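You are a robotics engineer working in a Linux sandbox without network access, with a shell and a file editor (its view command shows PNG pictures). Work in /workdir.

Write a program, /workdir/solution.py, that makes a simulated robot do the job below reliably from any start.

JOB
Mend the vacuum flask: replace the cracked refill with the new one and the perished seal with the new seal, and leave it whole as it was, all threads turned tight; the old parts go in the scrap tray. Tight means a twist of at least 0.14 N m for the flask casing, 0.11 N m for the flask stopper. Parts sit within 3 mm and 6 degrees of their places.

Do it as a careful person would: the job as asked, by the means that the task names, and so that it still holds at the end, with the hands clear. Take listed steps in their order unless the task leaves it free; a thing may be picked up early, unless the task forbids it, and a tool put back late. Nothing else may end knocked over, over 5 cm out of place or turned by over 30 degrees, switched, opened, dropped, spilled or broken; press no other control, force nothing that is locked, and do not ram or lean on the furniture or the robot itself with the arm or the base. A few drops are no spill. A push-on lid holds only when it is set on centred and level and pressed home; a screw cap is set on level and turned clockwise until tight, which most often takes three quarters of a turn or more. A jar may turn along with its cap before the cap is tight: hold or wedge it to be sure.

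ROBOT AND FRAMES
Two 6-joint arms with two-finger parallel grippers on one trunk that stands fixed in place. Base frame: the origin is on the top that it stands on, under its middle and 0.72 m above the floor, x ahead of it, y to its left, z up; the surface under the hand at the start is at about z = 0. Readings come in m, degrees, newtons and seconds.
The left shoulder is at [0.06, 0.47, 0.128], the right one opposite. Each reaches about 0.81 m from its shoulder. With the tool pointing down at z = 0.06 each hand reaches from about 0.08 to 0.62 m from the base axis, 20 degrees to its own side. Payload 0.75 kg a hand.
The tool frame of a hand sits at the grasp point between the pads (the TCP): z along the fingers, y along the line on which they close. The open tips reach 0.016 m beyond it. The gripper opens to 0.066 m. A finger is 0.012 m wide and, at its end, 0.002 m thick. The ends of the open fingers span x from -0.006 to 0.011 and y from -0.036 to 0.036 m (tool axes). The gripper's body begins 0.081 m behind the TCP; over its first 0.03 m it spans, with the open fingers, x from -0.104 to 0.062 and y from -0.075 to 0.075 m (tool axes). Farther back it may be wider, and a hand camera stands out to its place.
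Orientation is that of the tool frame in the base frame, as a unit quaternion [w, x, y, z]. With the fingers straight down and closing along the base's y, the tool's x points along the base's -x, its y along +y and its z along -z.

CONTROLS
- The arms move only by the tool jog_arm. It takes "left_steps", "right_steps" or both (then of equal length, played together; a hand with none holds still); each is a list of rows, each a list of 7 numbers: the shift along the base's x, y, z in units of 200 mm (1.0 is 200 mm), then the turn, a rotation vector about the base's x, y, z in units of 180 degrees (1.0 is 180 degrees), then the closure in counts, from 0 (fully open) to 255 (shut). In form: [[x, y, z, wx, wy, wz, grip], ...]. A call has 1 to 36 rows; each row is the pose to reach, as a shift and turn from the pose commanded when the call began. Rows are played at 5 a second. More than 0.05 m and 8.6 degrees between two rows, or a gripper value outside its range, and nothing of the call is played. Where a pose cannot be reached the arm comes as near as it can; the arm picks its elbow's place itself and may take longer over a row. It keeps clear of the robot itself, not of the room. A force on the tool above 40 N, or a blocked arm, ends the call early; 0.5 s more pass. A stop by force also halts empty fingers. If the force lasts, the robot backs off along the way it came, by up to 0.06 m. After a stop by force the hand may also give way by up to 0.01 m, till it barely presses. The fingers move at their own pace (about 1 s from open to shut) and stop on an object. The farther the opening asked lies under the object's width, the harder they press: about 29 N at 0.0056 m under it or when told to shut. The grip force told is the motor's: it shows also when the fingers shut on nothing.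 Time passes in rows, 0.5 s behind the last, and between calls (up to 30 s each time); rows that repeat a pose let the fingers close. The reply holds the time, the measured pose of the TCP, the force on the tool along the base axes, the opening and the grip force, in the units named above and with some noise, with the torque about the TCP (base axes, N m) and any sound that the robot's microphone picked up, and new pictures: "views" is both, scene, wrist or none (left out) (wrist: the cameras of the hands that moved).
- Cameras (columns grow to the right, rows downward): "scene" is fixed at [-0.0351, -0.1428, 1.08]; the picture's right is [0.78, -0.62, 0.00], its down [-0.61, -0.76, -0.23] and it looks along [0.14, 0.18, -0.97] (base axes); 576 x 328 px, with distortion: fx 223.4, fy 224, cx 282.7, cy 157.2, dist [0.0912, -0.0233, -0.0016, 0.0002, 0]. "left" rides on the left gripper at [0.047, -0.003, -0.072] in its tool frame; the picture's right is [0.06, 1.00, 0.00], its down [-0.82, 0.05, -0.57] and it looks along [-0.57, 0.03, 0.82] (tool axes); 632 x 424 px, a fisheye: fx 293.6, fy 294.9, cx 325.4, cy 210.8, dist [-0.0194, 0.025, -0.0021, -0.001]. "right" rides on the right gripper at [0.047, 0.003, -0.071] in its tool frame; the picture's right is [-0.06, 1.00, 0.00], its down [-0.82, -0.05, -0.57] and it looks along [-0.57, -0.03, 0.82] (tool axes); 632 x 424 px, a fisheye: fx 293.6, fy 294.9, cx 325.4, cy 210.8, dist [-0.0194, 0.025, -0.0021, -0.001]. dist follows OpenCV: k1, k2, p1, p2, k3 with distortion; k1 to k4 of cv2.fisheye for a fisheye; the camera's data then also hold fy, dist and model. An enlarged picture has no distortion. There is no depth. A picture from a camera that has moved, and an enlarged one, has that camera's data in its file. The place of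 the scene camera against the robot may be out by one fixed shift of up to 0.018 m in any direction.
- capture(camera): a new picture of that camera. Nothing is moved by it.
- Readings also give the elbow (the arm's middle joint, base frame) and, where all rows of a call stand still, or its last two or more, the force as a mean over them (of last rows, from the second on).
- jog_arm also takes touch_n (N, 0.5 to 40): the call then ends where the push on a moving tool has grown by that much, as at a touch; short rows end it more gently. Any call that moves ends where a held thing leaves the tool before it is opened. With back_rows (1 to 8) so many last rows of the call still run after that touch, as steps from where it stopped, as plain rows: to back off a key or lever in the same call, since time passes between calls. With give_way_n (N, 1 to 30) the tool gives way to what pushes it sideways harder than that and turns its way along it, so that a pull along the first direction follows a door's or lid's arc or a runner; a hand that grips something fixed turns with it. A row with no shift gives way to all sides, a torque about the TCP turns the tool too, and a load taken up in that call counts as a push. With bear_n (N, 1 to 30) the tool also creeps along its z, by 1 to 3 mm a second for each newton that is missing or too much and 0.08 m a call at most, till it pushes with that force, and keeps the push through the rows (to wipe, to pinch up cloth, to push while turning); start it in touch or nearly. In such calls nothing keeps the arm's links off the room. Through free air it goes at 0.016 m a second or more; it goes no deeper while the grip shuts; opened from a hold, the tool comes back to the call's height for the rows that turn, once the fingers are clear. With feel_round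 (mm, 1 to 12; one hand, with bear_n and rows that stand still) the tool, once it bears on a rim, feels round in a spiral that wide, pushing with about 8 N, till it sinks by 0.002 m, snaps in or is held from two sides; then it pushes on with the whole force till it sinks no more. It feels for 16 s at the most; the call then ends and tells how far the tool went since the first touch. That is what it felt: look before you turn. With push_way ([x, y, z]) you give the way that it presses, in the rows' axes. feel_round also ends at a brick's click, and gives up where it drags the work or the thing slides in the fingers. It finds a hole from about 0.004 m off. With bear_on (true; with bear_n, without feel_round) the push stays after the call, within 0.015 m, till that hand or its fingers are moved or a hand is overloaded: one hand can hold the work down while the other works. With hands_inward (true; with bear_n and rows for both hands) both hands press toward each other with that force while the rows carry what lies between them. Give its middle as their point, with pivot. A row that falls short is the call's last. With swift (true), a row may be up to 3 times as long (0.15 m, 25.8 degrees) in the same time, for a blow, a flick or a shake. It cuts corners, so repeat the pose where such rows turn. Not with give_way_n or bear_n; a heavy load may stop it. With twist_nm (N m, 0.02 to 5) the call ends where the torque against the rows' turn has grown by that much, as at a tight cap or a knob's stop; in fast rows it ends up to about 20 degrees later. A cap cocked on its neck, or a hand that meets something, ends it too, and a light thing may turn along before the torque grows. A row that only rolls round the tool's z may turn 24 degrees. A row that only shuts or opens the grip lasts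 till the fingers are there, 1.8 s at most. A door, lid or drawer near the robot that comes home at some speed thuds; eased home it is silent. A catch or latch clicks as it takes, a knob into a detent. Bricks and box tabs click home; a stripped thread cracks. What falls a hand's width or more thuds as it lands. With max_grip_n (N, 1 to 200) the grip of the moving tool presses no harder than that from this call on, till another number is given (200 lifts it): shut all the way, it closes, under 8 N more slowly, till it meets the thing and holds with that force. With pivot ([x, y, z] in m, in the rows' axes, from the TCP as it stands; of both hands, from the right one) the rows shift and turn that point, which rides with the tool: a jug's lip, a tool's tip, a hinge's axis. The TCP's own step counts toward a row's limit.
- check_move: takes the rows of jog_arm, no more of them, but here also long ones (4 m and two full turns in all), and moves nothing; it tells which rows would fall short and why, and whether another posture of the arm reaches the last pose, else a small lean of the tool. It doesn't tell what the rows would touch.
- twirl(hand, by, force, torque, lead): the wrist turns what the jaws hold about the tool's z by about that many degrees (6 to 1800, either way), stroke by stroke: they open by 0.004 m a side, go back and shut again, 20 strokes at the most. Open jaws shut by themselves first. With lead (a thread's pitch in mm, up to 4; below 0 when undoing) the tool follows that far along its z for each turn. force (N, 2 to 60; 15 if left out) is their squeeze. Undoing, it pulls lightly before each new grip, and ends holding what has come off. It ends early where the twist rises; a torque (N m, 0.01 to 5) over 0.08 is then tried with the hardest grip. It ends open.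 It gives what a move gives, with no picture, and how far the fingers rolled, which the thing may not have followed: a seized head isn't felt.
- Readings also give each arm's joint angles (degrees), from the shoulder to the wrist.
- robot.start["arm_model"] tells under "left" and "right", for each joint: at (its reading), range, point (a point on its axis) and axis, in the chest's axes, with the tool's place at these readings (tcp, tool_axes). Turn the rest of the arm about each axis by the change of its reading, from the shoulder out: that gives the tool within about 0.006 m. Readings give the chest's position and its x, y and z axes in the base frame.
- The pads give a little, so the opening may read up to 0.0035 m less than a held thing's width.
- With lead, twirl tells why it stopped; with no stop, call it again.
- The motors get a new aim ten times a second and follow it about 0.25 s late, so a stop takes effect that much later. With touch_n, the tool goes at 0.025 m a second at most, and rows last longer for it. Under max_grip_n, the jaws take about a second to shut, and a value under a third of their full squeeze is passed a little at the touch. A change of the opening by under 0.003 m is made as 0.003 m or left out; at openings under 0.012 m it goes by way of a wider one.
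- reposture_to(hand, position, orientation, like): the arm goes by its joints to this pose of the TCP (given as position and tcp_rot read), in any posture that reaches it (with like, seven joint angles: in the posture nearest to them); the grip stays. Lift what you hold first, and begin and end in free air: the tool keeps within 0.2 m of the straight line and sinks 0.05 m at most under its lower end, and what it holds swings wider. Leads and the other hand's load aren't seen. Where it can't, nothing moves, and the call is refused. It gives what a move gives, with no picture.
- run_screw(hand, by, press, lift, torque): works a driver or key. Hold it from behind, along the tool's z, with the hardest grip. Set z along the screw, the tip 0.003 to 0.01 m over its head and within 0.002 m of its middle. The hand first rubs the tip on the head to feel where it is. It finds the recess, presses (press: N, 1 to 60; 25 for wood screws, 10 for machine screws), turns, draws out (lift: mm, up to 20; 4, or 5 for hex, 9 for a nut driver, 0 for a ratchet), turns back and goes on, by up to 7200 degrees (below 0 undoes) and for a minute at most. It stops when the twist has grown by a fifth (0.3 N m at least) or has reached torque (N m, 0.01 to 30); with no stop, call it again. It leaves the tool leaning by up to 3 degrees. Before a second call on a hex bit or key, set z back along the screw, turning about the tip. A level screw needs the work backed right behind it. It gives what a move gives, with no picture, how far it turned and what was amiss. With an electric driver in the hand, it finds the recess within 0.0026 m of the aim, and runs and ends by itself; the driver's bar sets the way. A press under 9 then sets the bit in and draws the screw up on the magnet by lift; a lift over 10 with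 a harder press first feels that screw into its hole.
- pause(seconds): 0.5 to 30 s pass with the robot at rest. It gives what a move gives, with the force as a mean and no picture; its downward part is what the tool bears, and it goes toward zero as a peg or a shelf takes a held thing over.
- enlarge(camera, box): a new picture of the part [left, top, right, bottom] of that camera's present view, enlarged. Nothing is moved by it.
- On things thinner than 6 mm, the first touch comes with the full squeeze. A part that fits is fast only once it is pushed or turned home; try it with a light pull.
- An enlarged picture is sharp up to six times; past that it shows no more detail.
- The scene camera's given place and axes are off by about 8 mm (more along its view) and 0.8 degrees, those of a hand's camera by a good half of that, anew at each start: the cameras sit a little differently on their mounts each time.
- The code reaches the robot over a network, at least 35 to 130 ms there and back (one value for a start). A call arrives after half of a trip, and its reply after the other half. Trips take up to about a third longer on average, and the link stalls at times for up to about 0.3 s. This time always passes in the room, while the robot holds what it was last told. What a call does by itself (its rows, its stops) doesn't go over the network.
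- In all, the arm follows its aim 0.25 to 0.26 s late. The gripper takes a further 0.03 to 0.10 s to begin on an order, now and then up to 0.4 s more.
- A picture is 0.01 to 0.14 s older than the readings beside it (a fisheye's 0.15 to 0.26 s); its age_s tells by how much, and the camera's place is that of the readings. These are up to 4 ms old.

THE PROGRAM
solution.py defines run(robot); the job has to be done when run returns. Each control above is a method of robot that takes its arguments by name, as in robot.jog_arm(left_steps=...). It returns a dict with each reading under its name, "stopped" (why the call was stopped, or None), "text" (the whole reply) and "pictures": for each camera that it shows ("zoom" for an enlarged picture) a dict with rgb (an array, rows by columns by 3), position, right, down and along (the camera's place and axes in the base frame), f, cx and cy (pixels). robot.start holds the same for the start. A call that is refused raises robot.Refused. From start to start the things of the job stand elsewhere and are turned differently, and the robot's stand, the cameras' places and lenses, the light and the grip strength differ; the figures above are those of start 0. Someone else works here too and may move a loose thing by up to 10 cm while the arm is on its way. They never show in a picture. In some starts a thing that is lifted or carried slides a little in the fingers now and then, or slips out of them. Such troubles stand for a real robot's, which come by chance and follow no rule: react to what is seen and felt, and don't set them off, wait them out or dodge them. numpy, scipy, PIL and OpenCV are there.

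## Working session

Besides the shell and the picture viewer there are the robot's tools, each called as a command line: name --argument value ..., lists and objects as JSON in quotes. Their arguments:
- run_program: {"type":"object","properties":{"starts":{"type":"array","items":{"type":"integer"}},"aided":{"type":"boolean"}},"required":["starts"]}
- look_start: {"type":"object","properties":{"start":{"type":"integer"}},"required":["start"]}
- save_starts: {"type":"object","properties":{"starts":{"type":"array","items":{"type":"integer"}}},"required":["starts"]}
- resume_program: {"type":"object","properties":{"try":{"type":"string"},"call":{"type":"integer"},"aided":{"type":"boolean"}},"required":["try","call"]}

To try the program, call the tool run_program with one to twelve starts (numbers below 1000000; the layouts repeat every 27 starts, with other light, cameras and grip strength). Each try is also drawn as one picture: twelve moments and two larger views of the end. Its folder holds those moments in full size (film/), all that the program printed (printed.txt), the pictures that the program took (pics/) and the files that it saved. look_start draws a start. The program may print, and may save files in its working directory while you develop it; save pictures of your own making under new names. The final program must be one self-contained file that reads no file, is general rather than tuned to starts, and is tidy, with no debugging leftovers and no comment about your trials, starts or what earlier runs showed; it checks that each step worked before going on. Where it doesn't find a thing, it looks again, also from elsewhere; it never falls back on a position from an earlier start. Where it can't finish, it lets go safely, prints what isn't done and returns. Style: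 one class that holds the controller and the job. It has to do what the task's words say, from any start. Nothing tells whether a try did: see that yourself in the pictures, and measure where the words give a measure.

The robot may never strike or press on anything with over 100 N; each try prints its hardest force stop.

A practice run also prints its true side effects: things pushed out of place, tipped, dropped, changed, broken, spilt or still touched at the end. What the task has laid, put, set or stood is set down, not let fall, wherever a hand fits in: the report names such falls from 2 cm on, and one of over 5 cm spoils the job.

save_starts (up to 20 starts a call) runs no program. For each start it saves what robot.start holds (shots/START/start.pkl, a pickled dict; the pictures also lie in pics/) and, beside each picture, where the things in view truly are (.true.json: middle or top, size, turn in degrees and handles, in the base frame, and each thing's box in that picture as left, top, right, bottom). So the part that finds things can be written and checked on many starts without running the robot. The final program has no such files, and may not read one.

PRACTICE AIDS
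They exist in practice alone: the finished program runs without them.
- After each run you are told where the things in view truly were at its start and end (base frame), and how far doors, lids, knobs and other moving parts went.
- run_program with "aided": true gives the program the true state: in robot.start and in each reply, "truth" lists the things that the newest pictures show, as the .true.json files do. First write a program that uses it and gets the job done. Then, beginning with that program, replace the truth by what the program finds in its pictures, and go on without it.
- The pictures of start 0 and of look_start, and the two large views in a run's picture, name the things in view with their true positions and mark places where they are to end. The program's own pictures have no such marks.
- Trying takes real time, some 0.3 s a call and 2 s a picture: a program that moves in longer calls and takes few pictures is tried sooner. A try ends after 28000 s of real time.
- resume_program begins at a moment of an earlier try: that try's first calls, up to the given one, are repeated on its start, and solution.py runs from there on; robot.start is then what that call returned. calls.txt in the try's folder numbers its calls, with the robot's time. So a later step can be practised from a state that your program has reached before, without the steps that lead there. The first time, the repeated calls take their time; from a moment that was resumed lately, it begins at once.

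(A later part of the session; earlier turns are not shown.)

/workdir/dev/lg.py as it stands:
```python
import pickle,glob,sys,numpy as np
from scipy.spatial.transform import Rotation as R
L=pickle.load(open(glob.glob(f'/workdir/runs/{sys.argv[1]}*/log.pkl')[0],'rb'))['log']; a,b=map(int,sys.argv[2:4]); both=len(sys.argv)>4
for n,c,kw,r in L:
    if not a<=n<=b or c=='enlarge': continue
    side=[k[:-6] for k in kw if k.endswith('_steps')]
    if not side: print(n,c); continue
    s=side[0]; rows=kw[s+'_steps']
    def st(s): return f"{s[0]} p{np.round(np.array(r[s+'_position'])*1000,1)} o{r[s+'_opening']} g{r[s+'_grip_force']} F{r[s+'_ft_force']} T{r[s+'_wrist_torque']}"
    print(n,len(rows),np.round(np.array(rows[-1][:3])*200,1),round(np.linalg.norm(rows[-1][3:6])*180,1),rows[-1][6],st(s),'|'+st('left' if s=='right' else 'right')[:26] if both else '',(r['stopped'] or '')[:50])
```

```bash
cd /workdir; grep -v "^   T \|peak" runs/042_start27/more.txt | sed -n '/saved fit_new_refill/,$p' | grep -v "File \|^    \(self\|step\|raise\|r=\|return\)\|Traceback\|\^\^" | cut -c1-200
```

```text
== saved fit_new_refill at call 382 t=518.7
   [385] fit r UNSEALED 0.86 off [0.  0.  0.2] tilt [-0.1 -0.1]
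   [388] fit r UNSEALED 0.80 off [0.2 0.  0.1] tilt [-0.2 -0.2]
   [391] fit r NEW_SEAL 0.83 off [-1.1 -2.5 -0.2] tilt [-0.2  0.9]
   [395] fit r NEW_SEAL 0.83 off [-0.4  0.2  0.1] tilt [-0.2  0.6]
[400] grip r p=[ -24.2 -249.9    6.5] z=[0.  0.1] F=[-0.3, 1.6, 7.2] T=[-0.21, -0.03, 0.03] o=0.0099 gf=14.9
   [404] load r sees NEW_SEAL 0.68 off [ 0.3 -2.6  0.4] tilt [ 1.5 -1.4] was [ 1.2 -0.7]
[414] pushed True off [-0.4 -0.3  1.9] r p=[ 236.7 -111.2  156.9] z=[ 0.6 -0.4] F=[2.4, 4.0, 10.8] T=[-0.1, 0.06, 0.02] o=0.0097 gf=14.3
   [421] fit r SEALED 0.80 off [0.6 1.7 2.4] tilt [-0.5  0.3]
[436] pushed True off [-0.5 -0.2  3.9] r p=[ 251.7 -107.5  159. ] z=[0.1 0.1] F=[-0.5, 0.4, 1.6] T=[0.02, 0.08, -0.01] o=0.0291 gf=0.0
   [438] proud -2.1
[454] pushed True off [0.1 0.5 4. ] r p=[ 252.3 -106.7  159.1] z=[0.1 0.4] F=[-0.5, -0.5, 9.2] T=[-0.03, -0.08, 0.0] o=0.0291 gf=0.4
   [457] proud -2.0
[473] pushed True off [0.6 0.2 4.1] r p=[ 252.8 -107.   159.1] z=[0.2 0.3] F=[0.5, -0.8, 11.0] T=[-0.02, 0.21, 0.0] o=0.0291 gf=0.0
   [476] proud -1.9
>> fit_new_seal: the new seal doesn't go home
RuntimeError: the new seal doesn't go home

   [476] at fit_new_seal
[476]  l p=[ 253.5 -113.5   13.6] z=[ 15.7 -47.1] F=[-0.3, 0.9, 0.5] T=[0.07, 0.04, 0.02] o=0.0604 gf=32.6
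[476]  r p=[ 251.6 -104.5  174. ] z=[-0.4 -0. ] F=[-1.9, -1.9, -1.6] T=[0.06, -0.11, 0.0] o=0.0659 gf=0.1
   [484] fit r SEALED 0.86 off [ 1.8  0.7 -1.9] tilt [0.6 0.6]
      [484] surprise 29
   [484] fit r SEALED 0.87 off [ 1.9  0.7 -1.9] tilt [0.6 0.6]
[502] pushed True off [0.1 0.3 5.7] r p=[ 255.6 -104.4  160.8] z=[0.3 0.1] F=[-0.9, -0.2, 9.3] T=[0.13, -0.3, 0.04] o=0.0291 gf=0.1
   [505] proud -0.3
== saved fit_new_seal at call 505 t=645.0
   [508] fit r CASING 0.92 off [-4.4  2.2  0.4] tilt [-0.5 -0.5]
   [513] fit r CASING 0.89 off [-0.3  0.1 -0.2] tilt [-0.1 -0.1]
[521] grip r p=[ 277.8 -215.5  110.8] z=[-0.1 -0.2] F=[2.2, 0.2, 9.2] T=[-0.27, 0.51, 0.1] o=0.06 gf=33.3
[532] pushed False off [-0.1 -0.3 -4.2] r p=[ 258.9 -106.7  246.6] z=[ 0.2 -0. ] F=[3.0, 7.1, 2.2] T=[-0.16, 0.05, 0.0] o=0.06 gf=32.9
   [539] load l sees CASING 0.97 off [-5.3 -1.1  0.3] tilt [ 0.1 -0.2] was [-0.1 -0.1]
   [543] load l sees CASING 1.00 off [-0.   0.1  0.4] tilt [ 0.1 -0.3] was [-0.  -0.2]
[550] pushed True off [ 0.9 -0.5  3. ] r p=[ 257.1 -108.6  140. ] z=[ 0.5 -0.3] F=[-0.6, -1.8, 0.7] T=[0.26, -0.18, 0.01] o=0.06 gf=32.4
== saved put_casing_on at call 552 t=696.1
   !! [590] jog_arm ['stopped in row 4 (right hand): the torque grew by the amount asked; the commanded pose is now the measured one']
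   [592] casing edge 25.0
>> tighten_casing: the casing doesn't get tight
RuntimeError: the casing doesn't get tight

   [626] at tighten_casing
[626]  l p=[ 250.3 -115.5   16.2] z=[ 15.5 -47.4] F=[-0.3, -0.3, 0.7] T=[0.06, 0.13, -0.05] o=0.0604 gf=33.2
[626]  r p=[ 256.7 -104.9  134. ] z=[ 0.8 -0.2] F=[0.5, -0.5, 0.7] T=[0.09, -0.19, 0.05] o=0.0602 gf=32.9
   !! [637] jog_arm ['stopped in row 4 (right hand): the torque grew by the amount asked; the commanded pose is now the measured one']
   [639] casing edge 24.5
>> tighten_casing: the casing doesn't get tight
RuntimeError: the casing doesn't get tight

   [673] at tighten_casing
[673]  l p=[ 248.9 -115.9   15.5] z=[ 15.4 -47.5] F=[-0.8, -1.3, 0.3] T=[-0.01, 0.09, -0.05] o=0.0604 gf=32.8
[673]  r p=[ 255.  -104.5  135.3] z=[ 0.7 -0.6] F=[0.4, 0.2, 0.1] T=[0.34, -0.18, 0.04] o=0.0602 gf=33.0
   !! [678] jog_arm ['heard: pop']
   !! [679] jog_arm ['heard: snap']
   !! [684] jog_arm ['stopped in row 4 (right hand): the torque grew by the amount asked; the commanded pose is now the measured one']
   [686] casing edge 24.2
>> tighten_casing: the casing doesn't get tight
RuntimeError: the casing doesn't get tight

   [720] at tighten_casing
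[720]  l p=[ 249.6 -115.9   15.9] z=[ 15.4 -47.6] F=[-0.6, -1.6, 0.9] T=[0.08, -0.18, -0.05] o=0.0604 gf=32.3
[720]  r p=[ 254.4 -106.2  135.9] z=[ 1.3 -0.4] F=[0.0, 0.9, -0.6] T=[0.26, 0.18, 0.03] o=0.06 gf=32.8
   !! [731] jog_arm ['stopped in row 4 (right hand): the torque grew by the amount asked; the commanded pose is now the measured one']
   [733] casing edge 23.7
   twists [0.03, 0.04, 0.05, 0.01, 0.01, 0.03, 0.05, 0.07, 0.02, 0.01, 0.06, 0.11, 0.11, 0.19, 0.13, 0.12, 0.19, 0.2, 0.21, 0.28, 0.24, 0.26, 0.26, 0.32, 0.39]
   [763] casing edge 23.1
>> The casing is tight at 0.39 N m.
== saved tighten_casing at call 763 t=964.3
   [770] fit r FLASK 0.85 off [ 2.  -0.3  0. ] tilt [0.  1.1]
[783] pushed True off [ 0.7 -1.4  5.4] r p=[ 256.2 -105.1  202.5] z=[0.1 0. ] F=[-1.5, -4.3, 3.5] T=[0.14, -0.05, -0.02] o=0.03 gf=0.2
   [786] proud -0.6
   [792] fit r FLASK 0.86 off [ 0.6 -3.7 -1.1] tilt [ 0.  -0.7]
      [792] surprise 53
   [792] fit r FLASK 0.86 off [ 0.6 -3.7 -1.1] tilt [ 0.  -0.7]
== saved finish at call 796 t=1003.1
>> The flask is mended.
| look_around 42, grip_flask 114, unscrew_casing 169, park_casing 197, pull_old_seal 234, scrap_old_refi 260, scrap_old_seal 315, fit_new_refill 382, fit_new_seal 505, put_casing_on 552, tighten_casin
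```

```bash
cd /workdir; python3 dev/lg.py 042_start27 425 505 | cut -c1-170
```

```text
425 1 [-0.2  0.8 -3. ] 0.3 143 r p[ 250.4 -109.7  184. ] o0.0291 g0.1 F[-2.2, -2.4, 0.4] T[0.0, 0.03, -0.01]  
426 1 [-0.5 -0.5  2.3] 1.3 143 r p[ 250.9 -109.   181.3] o0.0291 g0.0 F[2.8, 3.8, 1.9] T[-0.08, 0.1, -0.01]  
427 1 [-0.5 -0.6 -3. ] 0.2 143 r p[ 250.8 -109.2  180.1] o0.0291 g0.0 F[3.0, 4.4, 5.6] T[-0.14, 0.15, 0.0]  
428 1 [-0.9 -0.1 -3.4] 0.5 143 r p[ 250.8 -109.3  179.8] o0.0291 g0.0 F[3.6, 4.2, 7.9] T[-0.16, 0.04, -0.03]  
429 1 [-0.5 -0.7 -7.4] 1.6 143 r p[ 250.8 -109.4  179.6] o0.0291 g0.1 F[1.8, 1.2, 7.5] T[0.01, -0.05, -0.02]  
430 1 [-0.2  0.1 -2.6] 0.7 143 r p[ 249.3 -109.8  177.9] o0.0289 g0.0 F[-0.3, -0.7, 11.8] T[0.02, 0.07, -0.02]  
431 1 [ 2.   0.  -4.1] 0.3 143 r p[ 249.9 -109.8  177.7] o0.0293 g0.1 F[0.1, -0.1, 19.1] T[-0.24, 0.29, 0.09]  
432 1 [ 0.6  0.2 -3. ] 0.3 143 r p[ 250.  -109.6  177.8] o0.0293 g0.9 F[-0.3, -0.1, 22.1] T[-0.3, 0.34, 0.1]  
433 1 [ 0.5 -0.  -3. ] 0.2 143 r p[ 250.6 -108.8  177.9] o0.0295 g1.7 F[-1.1, -2.1, 26.1] T[-0.43, 0.37, 0.07]  
434 1 [-0.2 -0.8 -3. ] 0.6 143 r p[ 250.6 -108.8  177.8] o0.0295 g1.8 F[-3.0, -5.3, 25.4] T[-0.19, 0.25, 0.02]  
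435 1 [-0.2 -0.8 -3. ] 0.5 143 r p[ 250.7 -108.9  177.7] o0.0295 g1.8 F[-3.2, -5.4, 30.1] T[-0.18, 0.29, 0.02]  
436 6 [-0.5  2.2 26. ] 3.1 143 r p[ 249.9 -109.9  177.8] o0.0291 g0.0 F[-0.5, 0.4, 1.6] T[0.02, 0.08, -0.01]  
437 2 [-0.1 -0.2 17.1] 0.2 143 r p[ 249.4 -111.3  189.7] o0.0291 g0.0 F[-2.2, -2.1, -2.8] T[0.15, -0.03, -0.03]  
438 2 [0. 0. 0.] 0.0 0 r p[ 250.1 -111.3  191.1] o0.0659 g0.1 F[-0.8, -2.9, -2.2] T[0.14, -0.01, 0.0]  
439 2 [0. 0. 0.] 0.0 143 r p[ 249.7 -110.9  191.4] o0.0291 g0.1 F[-0.8, -1.4, -2.2] T[-0.01, -0.04, 0.02]  
440 5 [-0.6  0.2 -4.3] 30.2 143 r p[ 249.  -109.2  189.6] o0.0291 g0.1 F[2.0, 3.4, 2.4] T[-0.16, 0.02, -0.01]  
441 1 [ 1.8 -1.4  0.2] 0.7 143 r p[ 250.9 -110.2  189.7] o0.0291 g0.1 F[0.2, 1.3, -0.4] T[0.0, -0.07, -0.01]  
442 1 [-1.7  0.6 -3.1] 0.6 143 r p[ 250.7 -110.5  185.5] o0.0291 g0.1 F[2.2, 4.3, 1.6] T[-0.12, 0.12, 0.0]  
443 1 [-0.7  0.6 -3.3] 0.1 143 r p[ 250.4 -110.1  183.7] o0.0291 g0.1 F[3.5, 4.2, 2.1] T[-0.08, 0.11, 0.0]  
444 1 [-0.8  0.6 -4.8] 0.4 143 r p[ 249.6 -109.6  181.5] o0.0291 g0.0 F[0.8, 1.4, 0.9] T[0.02, 0.08, 0.0]  
445 1 [ 1.4 -0.5 -5.3] 0.5 143 r p[ 249.2 -110.2  178.4] o0.0291 g0.0 F[0.9, 0.9, 2.7] T[-0.16, 0.02, 0.03]  
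446 1 [ 0.9  0.3 -3. ] 0.1 143 r p[ 249.7 -109.8  178. ] o0.0295 g1.6 F[0.5, 0.1, 12.4] T[-0.31, 0.16, -0.01]  
447 1 [ 0.3 -0.1 -3. ] 0.2 143 r p[ 249.6 -109.5  177.9] o0.0295 g1.3 F[-1.8, -1.0, 13.5] T[-0.25, 0.11, 0.03]  
448 1 [ 0.5 -0.4 -3. ] 0.4 143 r p[ 249.7 -109.6  177.8] o0.0295 g1.5 F[-0.4, -1.4, 16.3] T[-0.31, 0.07, 0.04]  
449 1 [ 0.4 -0.3 -3. ] 0.3 143 r p[ 250.  -109.2  177.9] o0.0296 g2.7 F[-1.1, -1.0, 21.4] T[-0.46, 0.21, 0.06]  
450 1 [ 0.5 -1.  -3.1] 0.6 143 r p[ 250.1 -109.2  177.9] o0.0298 g2.6 F[-2.3, -2.3, 24.7] T[-0.3, 0.27, 0.03]  
451 1 [-0.1 -0.7 -3. ] 0.6 143 r p[ 250.3 -109.2  178. ] o0.0298 g2.6 F[-3.6, -3.7, 27.8] T[-0.32, 0.29, 0.02]  
452 1 [-1.2 -0.3 -2.9] 0.8 143 r p[ 250.3 -109.3  178. ] o0.0295 g1.5 F[-2.3, -3.2, 29.0] T[-0.39, 0.2, 0.08]  
453 1 [-0.2 -0.7 -3. ] 0.6 143 r p[ 250.3 -109.3  177.9] o0.0295 g1.8 F[-2.8, -2.4, 33.8] T[-0.46, 0.26, 0.01]  
454 4 [-0.8  2.6 19.1] 2.4 143 r p[ 250.1 -109.5  177.9] o0.0291 g0.4 F[-0.5, -0.5, 9.2] T[-0.03, -0.08, 0.0]  
455 2 [-0.2 -0.2 17. ] 0.2 143 r p[ 248.2 -113.   185. ] o0.0291 g0.1 F[-1.9, -4.2, -2.6] T[0.11, -0.09, 0.0]  
456 1 [1.9 3.4 9.9] 1.8 143 r p[ 250.5 -109.7  190.6] o0.0291 g0.1 F[-1.3, -2.2, -2.9] T[0.13, -0.02, 0.02]  
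457 2 [0. 0. 0.] 0.0 0 r p[ 250.9 -109.   191.7] o0.0659 g0.1 F[-0.8, -1.7, -1.7] T[0.09, 0.02, -0.02]  
458 2 [0. 0. 0.] 0.0 143 r p[ 250.9 -108.9  192. ] o0.0291 g0.0 F[0.5, 0.1, -1.3] T[-0.01, 0.06, 0.01]  
459 9 [-0.2 -2.1 -4.9] 60.1 143 r p[ 251.9 -110.   192.1] o0.0291 g0.0 F[0.9, 0.3, 0.9] T[0.05, 0.02, -0.02]  
460 1 [-0.8  0.2 -2.2] 1.3 143 r p[ 250.5 -109.4  190.7] o0.0291 g0.0 F[1.5, 2.7, 2.6] T[-0.15, -0.01, 0.0]  
461 1 [ 0.4 -0.3 -3. ] 0.3 143 r p[ 250.5 -109.7  186.9] o0.0291 g0.1 F[0.5, 2.4, 2.0] T[-0.17, 0.0, -0.05]  
462 1 [ 0.4  0.1 -3. ] 0.3 143 r p[ 250.7 -109.   183. ] o0.0291 g0.0 F[1.9, 3.2, 1.5] T[-0.16, 0.04, 0.0]  
463 1 [ 0.4 -0.4 -5.2] 0.6 143 r p[ 250.8 -110.2  181.4] o0.0291 g0.2 F[1.7, -0.1, 2.9] T[-0.09, 0.02, -0.03]  
464 1 [-0.6  1.2 -4.7] 0.7 143 r p[ 251.4 -109.8  178.4] o0.0291 g0.0 F[0.3, 0.7, 2.1] T[-0.07, 0.14, -0.01]  
465 1 [-0.4  0.2 -3. ] 0.1 143 r p[ 251.6 -109.3  177.9] o0.0291 g0.3 F[0.7, 0.2, 5.7] T[-0.15, 0.18, 0.02]  
466 1 [-0.6 -0.3 -3. ] 0.2 143 r p[ 251.6 -108.7  177.8] o0.0291 g0.1 F[1.8, 1.3, 14.9] T[-0.21, 0.31, 0.03]  
467 1 [-0.7 -0.9 -3. ] 0.6 143 r p[ 251.5 -109.2  177.7] o0.0291 g0.0 F[0.5, -0.5, 16.9] T[-0.05, 0.26, -0.03]  
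468 1 [-0.8 -1.1 -2.9] 1.1 143 r p[ 251.8 -109.7  177.9] o0.0291 g0.0 F[0.9, 1.1, 19.1] T[-0.12, 0.04, 0.02]  
469 1 [-1.8  1.3 -2.3] 0.6 143 r p[ 251.7 -109.7  177.9] o0.0291 g0.0 F[-0.2, -3.7, 18.5] T[0.0, -0.07, 0.03]  
470 1 [-0.3 -0.6 -3.5] 0.7 143 r p[ 251.4 -109.8  177.9] o0.0291 g0.0 F[-0.1, -2.0, 22.3] T[0.09, 0.02, 0.07]  
471 1 [-0.   0.9 -3.1] 0.6 143 r p[ 250.9 -109.3  177.7] o0.0291 g0.1 F[0.0, -2.3, 28.6] T[-0.08, 0.35, 0.04]  
472 1 [ 0.1 -0.2 -2.9] 0.6 143 r p[ 251.  -109.2  177.6] o0.0291 g0.1 F[0.7, -2.7, 29.2] T[-0.19, 0.19, 0.05]  
473 4 [ 3.7  0.5 19. ] 2.7 143 r p[ 251.5 -109.5  177.9] o0.0291 g0.0 F[0.5, -0.8, 11.0] T[-0.02, 0.21, 0.0]  
474 2 [-0.2 -0.2 17. ] 0.2 143 r p[ 249.6 -111.7  183.5] o0.0291 g0.1 F[-1.7, -3.5, -1.7] T[0.14, -0.02, 0.0]  
475 1 [ 0.8  2.6 11.4] 1.7 143 r p[ 251.  -107.5  190.3] o0.0291 g0.1 F[-1.3, -1.6, -2.8] T[0.12, -0.13, 0.03]  
476 2 [0. 0. 0.] 0.0 0 r p[ 250.4 -107.   192.9] o0.0659 g0.1 F[-1.9, -1.9, -1.6] T[0.06, -0.11, 0.0]  
477 pause
478 2 [0. 0. 0.] 0.0 0 r p[ 250.9 -106.9  193.5] o0.0659 g0.1 F[-2.3, -1.2, -0.9] T[0.06, -0.08, 0.0]  
479 3 [-0.2 -0.3 29.2] 0.3 0 r p[ 250.5 -107.3  219.5] o0.0659 g0.2 F[-0.9, -2.4, -2.4] T[0.15, -0.1, -0.03]  
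480 3 [ 0.9  1.1 27. ] 0.6 0 r p[ 250.6 -107.   252.7] o0.0659 g0.2 F[-2.0, -3.8, -2.6] T[0.11, -0.14, -0.01]  
481 2 [0. 0. 0.] 0.0 0 r p[ 250.6 -107.   252.9] o0.0659 g0.0 F[-2.5, -4.0, -3.5] T[0.13, -0.1, -0.01]  
482 4 [-15.3  -7.8 -43.1] 29.1 0 r p[ 237.9 -112.9  205.9] o0.0659 g0.0 F[3.9, 5.2, 1.9] T[-0.13, 0.04, 0.01]  
483 pause
485 2 [0. 0. 0.] 0.0 143 r p[ 237.4 -112.9  205.5] o0.0291 g0.0 F[1.5, 2.5, -0.7] T[0.09, -0.07, 0.02]  
486 2 [ 17.3   4.  -22.7] 0.7 143 r p[ 252.6 -109.5  192.3] o0.0291 g0.0 F[-0.7, 2.0, 1.5] T[-0.08, 0.09, -0.03]  
487 1 [-1.8  1.8 -4.1] 0.6 143 r p[ 252.4 -108.3  186.7] o0.0291 g0.1 F[0.4, -1.5, 0.4] T[0.11, -0.06, 0.01]  
488 1 [ 0.1 -1.   7.7] 0.8 143 r p[ 251.8 -109.2  186.2] o0.0291 g0.0 F[-0.3, -1.2, -1.3] T[0.13, -0.1, 0.01]  
489 1 [1.8 1.9 3.1] 1.0 143 r p[ 252.5 -108.3  188.1] o0.0291 g0.1 F[-0.9, -0.3, -2.6] T[-0.07, 0.0, -0.02]  
490 1 [-0.9 -2.2 -5.8] 0.4 143 r p[ 252.7 -108.1  183.8] o0.0291 g0.1 F[2.5, 5.9, 1.7] T[-0.11, 0.1, -0.01]  
491 1 [ 0.1 -0.5 -3.7] 0.6 143 r p[ 252.4 -108.7  182.5] o0.0291 g0.1 F[1.6, 5.0, 1.5] T[-0.1, 0.03, 0.01]  
492 1 [ 0.2  0.1 -3.1] 0.2 143 r p[ 252.6 -108.6  181.2] o0.0291 g0.2 F[2.1, 4.0, 2.3] T[-0.16, 0.06, 0.0]  
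493 1 [ 0.3  0.4 -7.1] 0.7 143 r p[ 252.9 -108.2  178.3] o0.0291 g0.1 F[-0.3, 2.3, 4.6] T[-0.05, 0.09, 0.05]  
494 1 [-0.5 -0.2 -2.9] 0.6 143 r p[ 252.9 -108.2  178. ] o0.0291 g0.1 F[2.0, 2.1, 11.1] T[-0.08, -0.08, -0.01]  
495 1 [-0.3 -0.3 -3. ] 0.4 143 r p[ 253.1 -108.2  178. ] o0.0291 g0.1 F[1.0, 2.2, 14.3] T[-0.2, -0.2, -0.04]  
496 1 [-0.5 -0.3 -3. ] 0.6 143 r p[ 253.  -108.3  178. ] o0.0291 g0.0 F[1.2, 3.1, 15.4] T[-0.19, -0.15, 0.09]  
497 1 [-0.4 -0.2 -3. ] 0.5 143 r p[ 252.7 -108.4  177.9] o0.0291 g0.1 F[1.4, 2.2, 18.3] T[-0.16, 0.02, 0.06]  
498 1 [ 0.3  0.3 -0.9] 0.6 143 r p[ 252.7 -108.4  177.9] o0.0291 g0.2 F[-0.4, -1.6, 16.4] T[0.09, -0.13, 0.06]  
499 1 [ 0.  -0.1 -2.9] 0.7 143 r p[ 252.7 -108.3  177.9] o0.0291 g0.1 F[-1.6, -2.7, 18.7] T[0.15, -0.44, -0.02]  
500 1 [-0.8 -1.7 -5.8] 0.7 143 r p[ 252.9 -108.3  177.8] o0.0289 g0.1 F[0.2, 0.4, 28.2] T[-0.16, -0.36, -0.02]  
501 1 [-0.3 -0.1 -2.9] 0.4 143 r p[ 252.9 -108.3  177.8] o0.0289 g0.1 F[-0.7, -0.3, 33.9] T[-0.2, -0.39, 0.01]  
502 4 [ 2.   2.1 19.4] 3.1 143 r p[ 252.7 -108.3  177.9] o0.0291 g0.1 F[-0.9, -0.2, 9.3] T[0.13, -0.3, 0.04]  
503 2 [-0.7 -1.1 15.3] 0.4 143 r p[ 250.6 -112.5  183.6] o0.0291 g0.2 F[-2.1, -4.3, -1.7] T[0.11, -0.06, -0.04]  
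504 1 [1.8 4.2 9.6] 1.9 143 r p[ 253.1 -108.3  190.4] o0.0291 g0.1 F[-1.3, -2.3, -2.0] T[0.1, -0.03, 0.0]  
505 2 [0. 0. 0.] 0.0 0 r p[ 253.2 -108.1  190.6] o0.0659 g0.0 F[0.0, -0.6, -0.4] T[-0.1, 0.14, 0.0]  
```

```bash
cd /workdir; grep -v "^   T \|peak" runs/042_start4/more.txt | sed -n '/saved fit_new_refill/,$p' | grep -v "File \|^    \(self\|step\|raise\|r=\|return\)\|Traceback\|\^\^" | cut -c1-160; python3 dev/lg.py 042_start4 446 470 | cut -c1-170;  python3 dev/lg.py 042_start4 538 550 | cut -c1-170
```

```text
== saved fit_new_refill at call 403 t=537.5
   [406] fit r UNSEALED 0.89 off [-0.2  0.4  0.1] tilt [-0.1 -0.3]
   [410] fit r UNSEALED 0.86 off [ 0.2 -0.8 -0.1] tilt [-0.2 -0.3]
   [413] fit r NEW_SEAL 0.96 off [ 1.8 -2.7 -0.9] tilt [-0.3  0.4]
   [418] fit r NEW_SEAL 0.84 off [ 0.3 -0.3  0. ] tilt [-0.   0.5]
[425] grip r p=[  -2.3 -280.5    6.6] z=[0.3 0.1] F=[-0.1, 0.3, 4.3] T=[-0.12, 0.01, -0.05] o=0.0096 gf=18.3
   [429] load r sees NEW_SEAL 0.91 off [ 0.2 -1.9  0. ] tilt [ 0.6 -2.1] was [ 0.6 -0.8]
[437] pushed True off [-0.2 -0.2  4.1] r p=[ 204.5 -158.8  160.1] z=[ 0.3 -1.2] F=[-0.2, -1.6, 1.5] T=[0.08, -0.01, 0.04] o=0.0096 gf=18.0
   [444] fit r SEALED 0.77 off [0.  2.  3.9] tilt [-0.2 -0.8]
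[459] pushed True off [ 0.2 -2.7  3. ] r p=[ 219.2 -155.   158.2] z=[ 0.2 -0.5] F=[-0.3, 1.4, 0.5] T=[0.01, -0.05, 0.04] o=0.0291 gf=0.3
   [461] proud -3.0
[479] pushed True off [0.9 0.3 2.3] r p=[ 219.9 -152.   157.5] z=[0.3 0.3] F=[-0.8, -2.4, 11.8] T=[-0.08, 0.09, -0.01] o=0.0291 gf=0.3
   [482] proud -3.7
[502] pushed True off [ 0.2 -1.   2.4] r p=[ 219.2 -153.3  157.6] z=[ 0.3 -0.1] F=[-0.3, -0.5, 7.9] T=[0.08, -0.16, 0.03] o=0.0291 gf=0.5
   [505] proud -3.6
>> fit_new_seal: the new seal doesn't go home
RuntimeError: the new seal doesn't go home

   [505] at fit_new_seal
[505]  l p=[ 220.9 -158.    14.7] z=[ 24.6 -43. ] F=[-0.4, 0.9, 1.3] T=[-0.01, 0.01, -0.02] o=0.0609 gf=33.1
[505]  r p=[ 218.2 -152.2  171.7] z=[-0.1 -0.7] F=[0.1, 0.9, -1.5] T=[0.01, -0.05, 0.03] o=0.066 gf=0.1
   [514] fit r SEALED 0.83 off [ 1.3  1.1 -3.7] tilt [-0.   0.1]
      [514] surprise 17
[528] pushed True off [ 0.4 -0.9  4.5] r p=[ 219.3 -153.3  159.7] z=[0.1 0.2] F=[-0.3, 1.6, 7.7] T=[0.11, -0.15, 0.03] o=0.0291 gf=0.9
   [531] proud -1.5
   !! [550] jog_arm ['stopped in row 1 (right hand): the force on the tool passed its limit at 42 N (the readings are from after the']
>> fit_new_seal: stopped in row 1 (right hand): the force on the tool passed its limit at 42 N (the readings are from after the stop); the commanded pose is now
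    strain += self.glide(hand, np.r_[point[:2], height - step], axes)
RuntimeError: stopped in row 1 (right hand): the force on the tool passed its limit at 42 N (the readings are from after the stop); the commanded pose is now th

   [550] at play < nudge < glide < push_down < push_down < press_top < press_top < <genexpr> < fit_new_seal
[550]  l p=[ 221.2 -157.4   14.6] z=[ 24.7 -42.9] F=[-0.8, 2.8, 0.9] T=[-0.07, -0.09, 0.09] o=0.0609 gf=33.3
[550]  r p=[ 218.8 -151.7  159.6] z=[0.1 0.2] F=[-0.1, -1.4, 2.4] T=[-0.01, -0.07, 0.02] o=0.0291 gf=0.4
   [559] fit r SEALED 0.84 off [ 0.6  1.2 -1.1] tilt [0.1 0.2]
   !! [573] jog_arm ['stopped in row 1 (right hand): the force on the tool passed its limit at 43 N (the readings are from after the']
>> fit_new_seal: stopped in row 1 (right hand): the force on the tool passed its limit at 43 N (the readings are from after the stop); the commanded pose is now
    strain += self.glide(hand, np.r_[point[:2], height - step], axes)
RuntimeError: stopped in row 1 (right hand): the force on the tool passed its limit at 43 N (the readings are from after the stop); the commanded pose is now th

   [573] at play < nudge < glide < push_down < push_down < press_top < press_top < <genexpr> < fit_new_seal
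[573]  l p=[ 221.6 -157.4   14.8] z=[ 24.7 -43. ] F=[0.2, -0.9, -1.3] T=[0.03, -0.02, 0.13] o=0.0609 gf=33.0
[573]  r p=[ 219.5 -151.7  159.9] z=[0.  0.2] F=[-1.1, -1.4, 1.7] T=[0.0, -0.01, 0.01] o=0.0288 gf=0.4
   [582] fit r SEALED 0.82 off [-0.3  0.6 -1.2] tilt [0.1 0.3]
[596] pushed True off [0.5 0.2 5.2] r p=[ 219.4 -152.2  160.4] z=[0.3 0.4] F=[-0.4, -0.5, 5.1] T=[0.03, -0.02, -0.02] o=0.0294 gf=0.8
   [599] proud -0.8
== saved fit_new_seal at call 599 t=728.5
   [602] fit r CASING 0.94 off [-6.6 18.  -1.2] tilt [-0.3  0.1]
      [602] surprise 25
   [602] fit r CASING 0.94 off [-6.6 18.  -1.2] tilt [-0.3  0.1]
   [606] fit r CASING 0.96 off [0.1 0.  0.2] tilt [-0.1  0. ]
[620] grip r p=[322.  -81.3 112. ] z=[0.4 0.1] F=[0.8, 0.7, -0.1] T=[0.0, -0.07, 0.03] o=0.06 gf=33.1
   [622] travel ended off [-1.  5. -8.  2.  7. -0.] at [ 63.   7.  63.   1. 112. -92.]
[631] pushed False off [ 0.4 -1.   0.1] r p=[ 218.8 -154.   252.4] z=[0.1 0.1] F=[2.4, 5.2, 1.4] T=[-0.1, 0.06, 0.02] o=0.06 gf=33.2
   [642] load l sees CASING 0.88 off [-0.9  3.8 -0.1] tilt [ 0.2 -1. ] was [ 0.3 -0.1]
   [648] load l sees CASING 0.96 off [-0.  -0.1  0.3] tilt [-0.2  0.3] was [-0.2  0.3]
[655] pushed True off [-0.2 -0.1  3.9] r p=[ 219.6 -155.9  142.2] z=[-0.5 -0.4] F=[0.7, -1.2, -0.4] T=[0.35, -0.08, -0.01] o=0.06 gf=33.0
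== saved put_casing_on at call 657 t=789.4
   !! [708] jog_arm ['stopped in row 7 (right hand): the torque grew by the amount asked; the commanded pose is now the measured one']
   [710] casing edge 23.6
   twists [0.2, 0.23, 0.22, 0.24, 0.28, 0.23, 0.27, 0.28, 0.39, 0.41]
   [727] casing edge 23.4
>> The casing is tight at 0.41 N m.
== saved tighten_casing at call 727 t=900.0
   [734] fit r FLASK 0.89 off [-2.   3.6  1.1] tilt [0.3 1.7]
      [734] surprise 20
[748] pushed True off [-0.1 -0.9  5.5] r p=[ 222.6 -156.2  202.6] z=[0.1 0.2] F=[0.6, 0.4, 4.0] T=[0.06, -0.04, -0.04] o=0.03 gf=0.4
   [750] proud -0.5
   [756] fit r FLASK 0.92 off [ 0.7 -3.5 -0.8] tilt [ 0.1 -0.6]
      [756] surprise 37
   [756] fit r FLASK 0.92 off [ 0.7 -3.5 -0.8] tilt [ 0.1 -0.6]
   [760] travel ended off [-3.  3. -8.  3.  4. -2.] at [ 21. -27.  90.   2. 118. -68.]
== saved finish at call 760 t=940.3
>> The flask is mended.
| look_around 42, grip_flask 113, unscrew_casing 182, park_casing 209, pull_old_seal 252, scrap_old_refi 279, scrap_old_seal 336, fit_new_refill 403, fit_new_se
446 2 [ 13.5   8.7 -23.9] 0.7 143 r p[ 224.  -149.9  188.1] o0.0291 g0.1 F[-0.6, -0.5, 0.3] T[-0.03, -0.03, 0.01]  
447 1 [2.1 2.8 3.3] 0.6 143 r p[ 226.  -148.1  189.4] o0.0291 g0.1 F[-2.1, -3.9, -1.7] T[0.14, 0.05, 0.02]  
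448 1 [-1.7 -1.4 -2.1] 0.6 143 r p[ 225.9 -146.5  187.8] o0.0291 g0.0 F[1.5, 3.0, 1.3] T[-0.07, 0.08, 0.01]  
449 1 [-0.1 -1.7 -3.1] 0.5 143 r p[ 224.  -148.   183.3] o0.0291 g0.1 F[1.3, 3.4, 1.1] T[-0.15, 0.04, -0.03]  
450 1 [ 2.4 -0.3 -3.6] 0.6 143 r p[ 227.3 -148.9  181.8] o0.0291 g0.1 F[0.3, 1.3, -1.0] T[0.03, 0.02, 0.02]  
451 1 [-4.3  2.7 -6.7] 1.0 143 r p[ 224.6 -146.7  179.6] o0.0291 g0.2 F[0.3, -0.2, 4.2] T[-0.17, 0.01, 0.01]  
452 1 [ 2.5 -2.1 -3. ] 0.5 143 r p[ 224.9 -146.9  178.7] o0.0291 g0.4 F[-0.3, 1.4, 10.6] T[-0.17, 0.03, -0.02]  
453 1 [ 0.5 -1.  -3. ] 0.3 143 r p[ 225.1 -146.8  177.9] o0.0291 g0.2 F[-1.0, -0.6, 12.1] T[-0.04, -0.01, -0.03]  
454 1 [ 0.3 -1.1 -3. ] 0.6 143 r p[ 225.  -147.   177.7] o0.0291 g0.1 F[0.7, 1.4, 13.1] T[-0.1, 0.02, 0.0]  
455 1 [ 0.4 -0.9 -3. ] 0.5 143 r p[ 225.3 -147.7  175. ] o0.0291 g0.2 F[-0.2, 2.8, 15.1] T[-0.1, 0.17, -0.01]  
456 1 [-0.9  0.4 -3. ] 0.8 143 r p[ 225.  -147.1  174.9] o0.0291 g0.6 F[0.6, 2.8, 21.1] T[-0.43, 0.28, -0.01]  
457 1 [ 1.2 -1.3 -3. ] 0.9 143 r p[ 224.9 -147.4  174.9] o0.0291 g0.2 F[-2.4, 0.7, 25.1] T[-0.21, 0.34, -0.11]  
458 1 [ 0.5 -0.5 -3. ] 0.6 143 r p[ 224.9 -147.5  174.9] o0.0291 g0.3 F[-2.6, 0.7, 31.4] T[-0.55, 0.41, -0.15]  
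459 5 [-0.2  3.  22.3] 2.7 143 r p[ 225.5 -150.4  175.5] o0.0291 g0.3 F[-0.3, 1.4, 0.5] T[0.01, -0.05, 0.04]  
460 2 [-0.1 -0.2 18. ] 0.1 143 r p[ 226.5 -150.7  189.5] o0.0291 g0.1 F[-1.6, -1.0, -2.6] T[0.07, -0.06, 0.03]  
461 2 [0. 0. 0.] 0.0 0 r p[ 226.8 -150.7  190.1] o0.066 g0.0 F[-1.5, -0.8, -2.2] T[0.06, -0.07, 0.03]  
462 2 [0. 0. 0.] 0.0 143 r p[ 227.3 -150.8  190.3] o0.0291 g0.0 F[0.8, 0.7, -1.1] T[0.01, 0.04, -0.05]  
463 5 [-4.1  2.  -4.6] 30.1 143 r p[ 224.  -147.4  187.8] o0.0291 g0.1 F[0.2, 3.3, 0.8] T[-0.15, -0.04, 0.01]  
464 1 [ 1.9 -1.5  0.7] 1.0 143 r p[ 225.2 -148.1  186.4] o0.0291 g0.1 F[1.9, 3.5, 0.4] T[-0.06, 0.1, 0.0]  
465 1 [-0.3 -0.3  2.6] 0.3 143 r p[ 224.7 -148.8  187.7] o0.0291 g0.1 F[1.5, 2.8, -1.1] T[0.11, -0.04, 0.04]  
466 1 [ 0.5  0.9 -6.1] 0.2 143 r p[ 224.5 -149.2  184.8] o0.0291 g0.2 F[1.8, 3.3, 0.5] T[-0.09, 0.06, 0.04]  
467 1 [ 0.6  1.1 -4.8] 0.3 143 r p[ 225.4 -148.3  183.9] o0.0291 g0.1 F[0.8, -0.1, 1.6] T[-0.1, 0.04, 0.01]  
468 1 [-1.3  0.5 -3. ] 0.6 143 r p[ 224.1 -147.5  182.4] o0.0291 g0.0 F[0.3, 0.3, 2.4] T[-0.14, 0.02, -0.01]  
469 1 [ 2.2 -1.4 -3. ] 0.7 143 r p[ 225.4 -148.   178.8] o0.0291 g0.0 F[-0.2, -0.2, 0.5] T[0.02, 0.07, -0.03]  
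470 1 [-1.4  0.2 -2.9] 0.5 143 r p[ 224.8 -148.5  176.7] o0.0291 g0.1 F[0.1, 0.9, 2.2] T[-0.14, 0.03, 0.0]  
538 1 [-2.1 -0.9 -0.8] 0.8 143 r p[ 224.9 -147.7  186.6] o0.0291 g0.0 F[2.0, 4.1, 0.8] T[0.03, -0.11, 0.03]  
539 1 [ 2.8  0.7 -6.3] 0.7 143 r p[ 225.7 -148.7  184.8] o0.0291 g0.2 F[1.0, 2.8, 1.1] T[-0.09, 0.08, -0.03]  
540 1 [ 0.1  0.9 -3.2] 0.2 143 r p[ 226.3 -148.6  182.5] o0.0291 g0.0 F[0.8, 2.5, 1.3] T[-0.1, 0.08, 0.01]  
541 1 [-0.7  0.9 -3. ] 0.3 143 r p[ 227.  -147.7  181.6] o0.0291 g0.0 F[-0.5, -0.8, 1.1] T[-0.07, 0.04, -0.01]  
542 1 [-1.9  0.2 -3.1] 0.7 143 r p[ 225.2 -148.2  177.9] o0.0291 g0.0 F[0.3, 1.6, 2.4] T[-0.15, 0.0, 0.0]  
543 1 [ 1.2  0.1 -3. ] 0.2 143 r p[ 225.  -148.3  175. ] o0.0288 g0.1 F[-1.8, -1.3, 0.7] T[0.09, -0.01, 0.01]  
544 1 [ 1.2  0.4 -3. ] 0.5 143 r p[ 225.4 -148.   174.9] o0.0291 g1.2 F[-0.8, -0.6, 8.8] T[-0.29, 0.03, -0.04]  
545 1 [ 0.7  0.1 -3. ] 0.1 143 r p[ 226.4 -147.   175.3] o0.0294 g1.2 F[-0.6, 0.4, 16.0] T[-0.41, 0.09, 0.04]  
546 1 [-0.4 -0.8 -3. ] 0.5 143 r p[ 226.1 -147.7  175.2] o0.0294 g1.6 F[-1.4, -2.0, 17.9] T[-0.44, 0.16, -0.02]  
547 1 [-0.6 -0.6 -2.4] 1.0 143 r p[ 225.4 -148.2  175.1] o0.0294 g1.0 F[-2.7, -3.7, 17.9] T[-0.25, 0.14, -0.01]  
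548 1 [ 0.9  0.7 -2.5] 0.4 143 r p[ 225.6 -148.3  175.1] o0.0294 g1.4 F[-4.6, -4.7, 22.2] T[-0.45, 0.07, -0.02]  
549 1 [ 0.7  1.  -2.2] 0.5 143 r p[ 225.9 -147.9  174.9] o0.03 g2.8 F[-5.0, -9.7, 23.7] T[-0.39, 0.24, -0.03]  
550 1 [-0.5 -1.1 -5.8] 0.5 143 r p[ 225.8 -147.2  175. ] o0.0291 g0.4 F[-0.1, -1.4, 2.4] T[-0.01, -0.07, 0.02]  stopped in row 1 (right hand): the force on the to
```

```bash
cd /workdir; python3 dev/lg.py 042_start27 583 596 | cut -c1-170; echo; python3 dev/lg.py 042_start27 672 685 | cut -c1-170; echo;  python3 dev/lg.py 042_start27 728 763 | cut -c1-150; grep -h "tray" runs/042_start*/more.txt
```

```text
583 1 [-2.6 -0.1  0.2] 0.2 0 r p[ 248.1 -104.4  150.7] o0.0659 g0.1 F[1.8, 4.4, 1.0] T[-0.13, 0.09, 0.02]  
584 1 [ 1.9 -2.4  1.9] 0.6 0 r p[ 249.  -106.2  149.3] o0.0659 g0.0 F[3.4, 5.3, 0.6] T[-0.11, -0.02, 0.0]  
585 1 [1.2 2.  6. ] 0.9 0 r p[ 248.8 -105.8  150.8] o0.0659 g0.2 F[-0.4, -0.3, -3.1] T[0.09, -0.11, -0.03]  
586 14 [0. 0. 0.] 70.0 255 r p[ 247.5 -107.   154.3] o0.06 g33.1 F[-1.4, -3.5, -7.5] T[0.32, 0.08, 0.04]  
587 2 [0. 0. 0.] 0.0 0 r p[ 248.1 -106.5  155.2] o0.0659 g0.1 F[-0.7, -1.8, -3.0] T[0.1, -0.01, 0.0]  
588 11 [ 0.5 -0.8 -5.4] 69.9 0 r p[ 249.7 -105.7  156.1] o0.0659 g0.0 F[-1.2, -1.6, 0.1] T[0.12, -0.12, -0.02]  
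589 1 [-1.4 -0.1 -2.8] 1.7 0 r p[ 249.6 -105.7  152. ] o0.0659 g0.1 F[2.0, 3.3, 0.9] T[-0.1, 0.13, 0.02]  
590 14 [0. 0. 0.] 70.0 255 r p[ 249.2 -105.6  151.8] o0.0602 g32.4 F[-0.3, -1.0, 0.4] T[0.13, 0.01, -0.06]  stopped in row 4 (right hand): the torque grew by 
591 pause
593 2 [0. 0. 0.] 0.0 0 r p[ 249.1 -105.6  151.7] o0.0659 g0.2 F[0.0, 0.6, 0.0] T[-0.03, -0.02, 0.01]  
594 1 [ 0.9 -0.9  0.9] 3.4 0 r p[ 250.3 -105.9  152.1] o0.0659 g0.0 F[-0.6, -0.8, -0.5] T[0.03, -0.09, -0.02]  
595 3 [0. 0. 0.] 2.0 255 r p[ 250.2 -105.8  152.1] o0.0602 g32.7 F[0.7, 2.5, -0.8] T[0.01, -0.03, 0.06]  
596 3 [0. 0. 0.] 2.0 255 r p[ 250.2 -105.8  152. ] o0.0602 g33.0 F[0.7, 2.7, -1.0] T[-0.05, -0.04, 0.09]  

672 3 [0. 0. 0.] 2.0 255 r p[ 249.7 -105.9  152.7] o0.0602 g33.0 F[0.9, 2.0, 0.4] T[0.1, -0.17, 0.07]  
673 3 [0. 0. 0.] 2.0 255 r p[ 249.8 -106.   152.7] o0.0602 g33.0 F[0.4, 0.2, 0.1] T[0.34, -0.18, 0.04]  
674 pause
675 2 [0. 0. 0.] 0.0 0 r p[ 249.7 -106.2  152.7] o0.0659 g0.1 F[1.0, 2.3, -0.3] T[0.05, -0.06, -0.01]  
676 4 [ 0.2  0.6 30.5] 1.0 0 r p[ 249.1 -106.1  174.2] o0.0659 g0.0 F[0.8, 0.1, -2.8] T[0.15, -0.03, -0.01]  
677 3 [ 0.4 -0.5 27.3] 0.6 0 r p[ 249.1 -104.7  202.2] o0.0659 g0.1 F[0.7, -0.4, -1.7] T[0.08, -0.1, -0.03]  
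678 3 [ 0.2 -2.  23.7] 0.2 0 r p[ 249.2 -105.9  226.3] o0.0659 g0.0 F[0.5, 0.1, -1.8] T[0.15, -0.09, -0.01]  
679 2 [ 1.3  0.  18.6] 1.4 0 r p[ 250.3 -107.8  254.8] o0.0659 g0.2 F[-3.0, -4.9, -3.4] T[0.15, -0.03, 0.0]  
680 2 [0. 0. 0.] 0.0 0 r p[ 250.5 -107.7  255.2] o0.0659 g0.0 F[-2.7, -5.8, -3.2] T[0.12, -0.01, -0.03]  
681 2 [0. 0. 0.] 0.0 0 r p[ 250.5 -107.6  255.3] o0.0659 g0.1 F[-2.4, -5.4, -3.3] T[0.13, -0.03, -0.03]  
682 10 [  -2.4    0.6 -105.5] 62.8 0 r p[ 248.3 -107.4  153.8] o0.0659 g0.1 F[0.1, 0.5, 2.6] T[-0.1, 0.08, 0.02]  
683 1 [1.2 3.8 1.4] 1.4 0 r p[ 249.  -106.6  150.7] o0.0659 g0.0 F[-2.3, -4.5, -1.4] T[0.03, 0.05, -0.01]  
684 14 [0. 0. 0.] 70.0 255 r p[ 249.4 -106.5  150.7] o0.06 g32.4 F[-1.5, -2.1, 0.9] T[0.06, -0.03, -0.14]  stopped in row 4 (right hand): the torque grew by 
685 pause

728 2 [0. 0. 0.] 0.0 0 r p[ 249.5 -107.7  253.1] o0.0659 g0.1 F[-1.8, -0.5, -2.2] T[0.1, -0.09, -0.03]  
729 10 [  -0.8    0.6 -108.5] 62.9 0 r p[ 247.7 -108.   156.3] o0.0659 g0.1 F[0.6, 0.8, 2.3] T[-0.15, 0.03, 0.0]  
730 1 [ 0.7  2.3 -3.8] 2.0 0 r p[ 248.9 -106.2  151.9] o0.0659 g0.2 F[0.1, 0.0, 3.4] T[-0.17, 0.13, 0.01]  
731 14 [0. 0. 0.] 70.0 255 r p[ 248.1 -106.5  151. ] o0.06 g33.1 F[-0.7, -1.2, 3.0] T[0.08, 0.02, -0.11]  stopped in row 4 (right hand): the torque gr
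732 pause
734 2 [0. 0. 0.] 0.0 0 r p[ 248.1 -106.5  151.1] o0.0659 g0.0 F[-0.7, -0.1, -0.5] T[0.01, -0.02, -0.01]  
735 1 [2.8 1.2 4.2] 0.9 0 r p[ 250.1 -106.3  152.2] o0.0659 g0.1 F[-0.3, -2.7, -0.8] T[0.05, 0.01, -0.01]  
736 3 [0. 0. 0.] 2.0 255 r p[ 250.9 -106.6  152.7] o0.06 g32.6 F[0.6, 0.4, 0.4] T[-0.3, 0.16, 0.03]  
737 3 [0. 0. 0.] 2.0 255 r p[ 250.9 -106.6  152.7] o0.06 g32.6 F[-1.9, -3.0, 0.3] T[0.15, -0.1, 0.04]  
738 3 [0. 0. 0.] 2.0 255 r p[ 250.9 -106.6  152.8] o0.06 g33.5 F[-2.8, -4.7, 0.1] T[0.07, -0.17, 0.05]  
739 3 [0. 0. 0.] 2.0 255 r p[ 250.9 -106.5  152.9] o0.06 g33.0 F[-2.5, -3.8, 0.4] T[0.12, -0.2, 0.01]  
740 3 [0. 0. 0.] 2.0 255 r p[ 250.7 -106.4  153. ] o0.06 g32.9 F[-0.7, -1.5, 0.8] T[0.08, 0.17, 0.01]  
741 3 [0. 0. 0.] 2.0 255 r p[ 250.9 -106.4  153. ] o0.06 g32.8 F[-2.5, -3.2, -0.3] T[0.17, -0.15, 0.03]  
742 3 [0. 0. 0.] 2.0 255 r p[ 250.8 -106.3  153. ] o0.06 g32.8 F[-1.1, -2.9, 0.1] T[0.07, 0.13, 0.05]  
743 3 [0. 0. 0.] 2.0 255 r p[ 250.9 -106.3  153.1] o0.06 g32.6 F[-2.3, -3.9, -0.8] T[0.19, -0.17, 0.07]  
744 3 [0. 0. 0.] 2.0 255 r p[ 250.8 -106.2  153.2] o0.06 g32.9 F[-0.9, -2.6, -0.3] T[0.06, 0.11, 0.02]  
745 3 [0. 0. 0.] 2.0 255 r p[ 251.  -106.2  153.2] o0.06 g32.4 F[-3.2, -3.8, 1.0] T[0.2, -0.13, 0.01]  
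746 3 [0. 0. 0.] 2.0 255 r p[ 250.9 -106.1  153.2] o0.06 g32.8 F[-1.8, -2.0, 0.6] T[0.11, 0.11, 0.06]  
747 3 [0. 0. 0.] 2.0 255 r p[ 250.9 -106.   153.3] o0.06 g33.1 F[-2.1, -4.1, -0.6] T[0.16, -0.17, 0.11]  
748 3 [0. 0. 0.] 2.0 255 r p[ 250.8 -105.9  153.3] o0.06 g33.0 F[-1.3, -2.5, 0.4] T[0.07, 0.09, 0.11]  
749 3 [0. 0. 0.] 2.0 255 r p[ 251.1 -105.9  153.3] o0.06 g33.0 F[1.2, 1.6, 0.5] T[-0.23, -0.01, 0.19]  
750 3 [0. 0. 0.] 2.0 255 r p[ 250.9 -105.8  153.2] o0.06 g33.2 F[-0.5, 0.0, -0.2] T[0.09, 0.16, 0.13]  
751 3 [0. 0. 0.] 2.0 255 r p[ 250.9 -105.7  153.2] o0.06 g33.2 F[-0.3, -0.5, 0.3] T[0.11, 0.15, 0.12]  
752 3 [0. 0. 0.] 2.0 255 r p[ 250.9 -105.8  153.2] o0.06 g32.7 F[-1.9, -1.7, 0.2] T[0.15, -0.14, 0.19]  
753 3 [0. 0. 0.] 2.0 255 r p[ 251.  -105.8  153.2] o0.06 g32.3 F[-1.7, -2.6, -0.3] T[0.1, -0.17, 0.2]  
754 3 [0. 0. 0.] 2.0 255 r p[ 250.7 -105.6  153.2] o0.06 g32.8 F[0.5, 0.4, 1.0] T[0.05, 0.1, 0.21]  
755 3 [0. 0. 0.] 2.0 255 r p[ 250.8 -105.7  153.1] o0.06 g32.5 F[0.3, 1.2, 0.3] T[-0.27, -0.05, 0.28]  
756 3 [0. 0. 0.] 2.0 255 r p[ 250.8 -105.7  153. ] o0.06 g32.7 F[-0.3, -0.7, -0.3] T[0.03, -0.12, 0.24]  
757 3 [0. 0. 0.] 2.0 255 r p[ 250.6 -105.6  153. ] o0.06 g32.8 F[0.8, 0.0, 0.1] T[-0.08, 0.05, 0.26]  
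758 3 [0. 0. 0.] 2.0 255 r p[ 250.7 -105.6  152.9] o0.06 g32.9 F[-1.3, -3.1, 0.1] T[0.14, -0.17, 0.26]  
759 3 [0. 0. 0.] 2.0 255 r p[ 250.7 -105.6  153. ] o0.06 g32.7 F[-1.5, -5.0, 0.5] T[0.16, -0.24, 0.32]  
760 3 [0. 0. 0.] 2.0 255 r p[ 250.3 -105.2  153. ] o0.06 g32.4 F[1.1, 0.2, 0.7] T[-0.17, -0.04, 0.39]  
761 3 [0. 0. 0.] 2.0 255 r p[ 250.3 -105.3  152.9] o0.06 g33.1 F[0.5, 0.7, -0.1] T[-0.16, -0.06, 0.17]  
762 pause
   [242] tray 0.07 moved [ 0. 45.  0.] 66 err (array([ 2., 50.]), -86.0)
   [298] tray 0.16 moved [-5.  -2.5  0. ] -27 err (array([-3. ,  2.5]), 1.0)
   [261] tray 0.07 moved [37.5 55.   0. ] 84 err (array([41. , 61.5]), 76.0)
   [319] tray 0.06 moved [  2.5 -75.    0. ] 6 err (array([  6. , -68.5]), -2.0)
```

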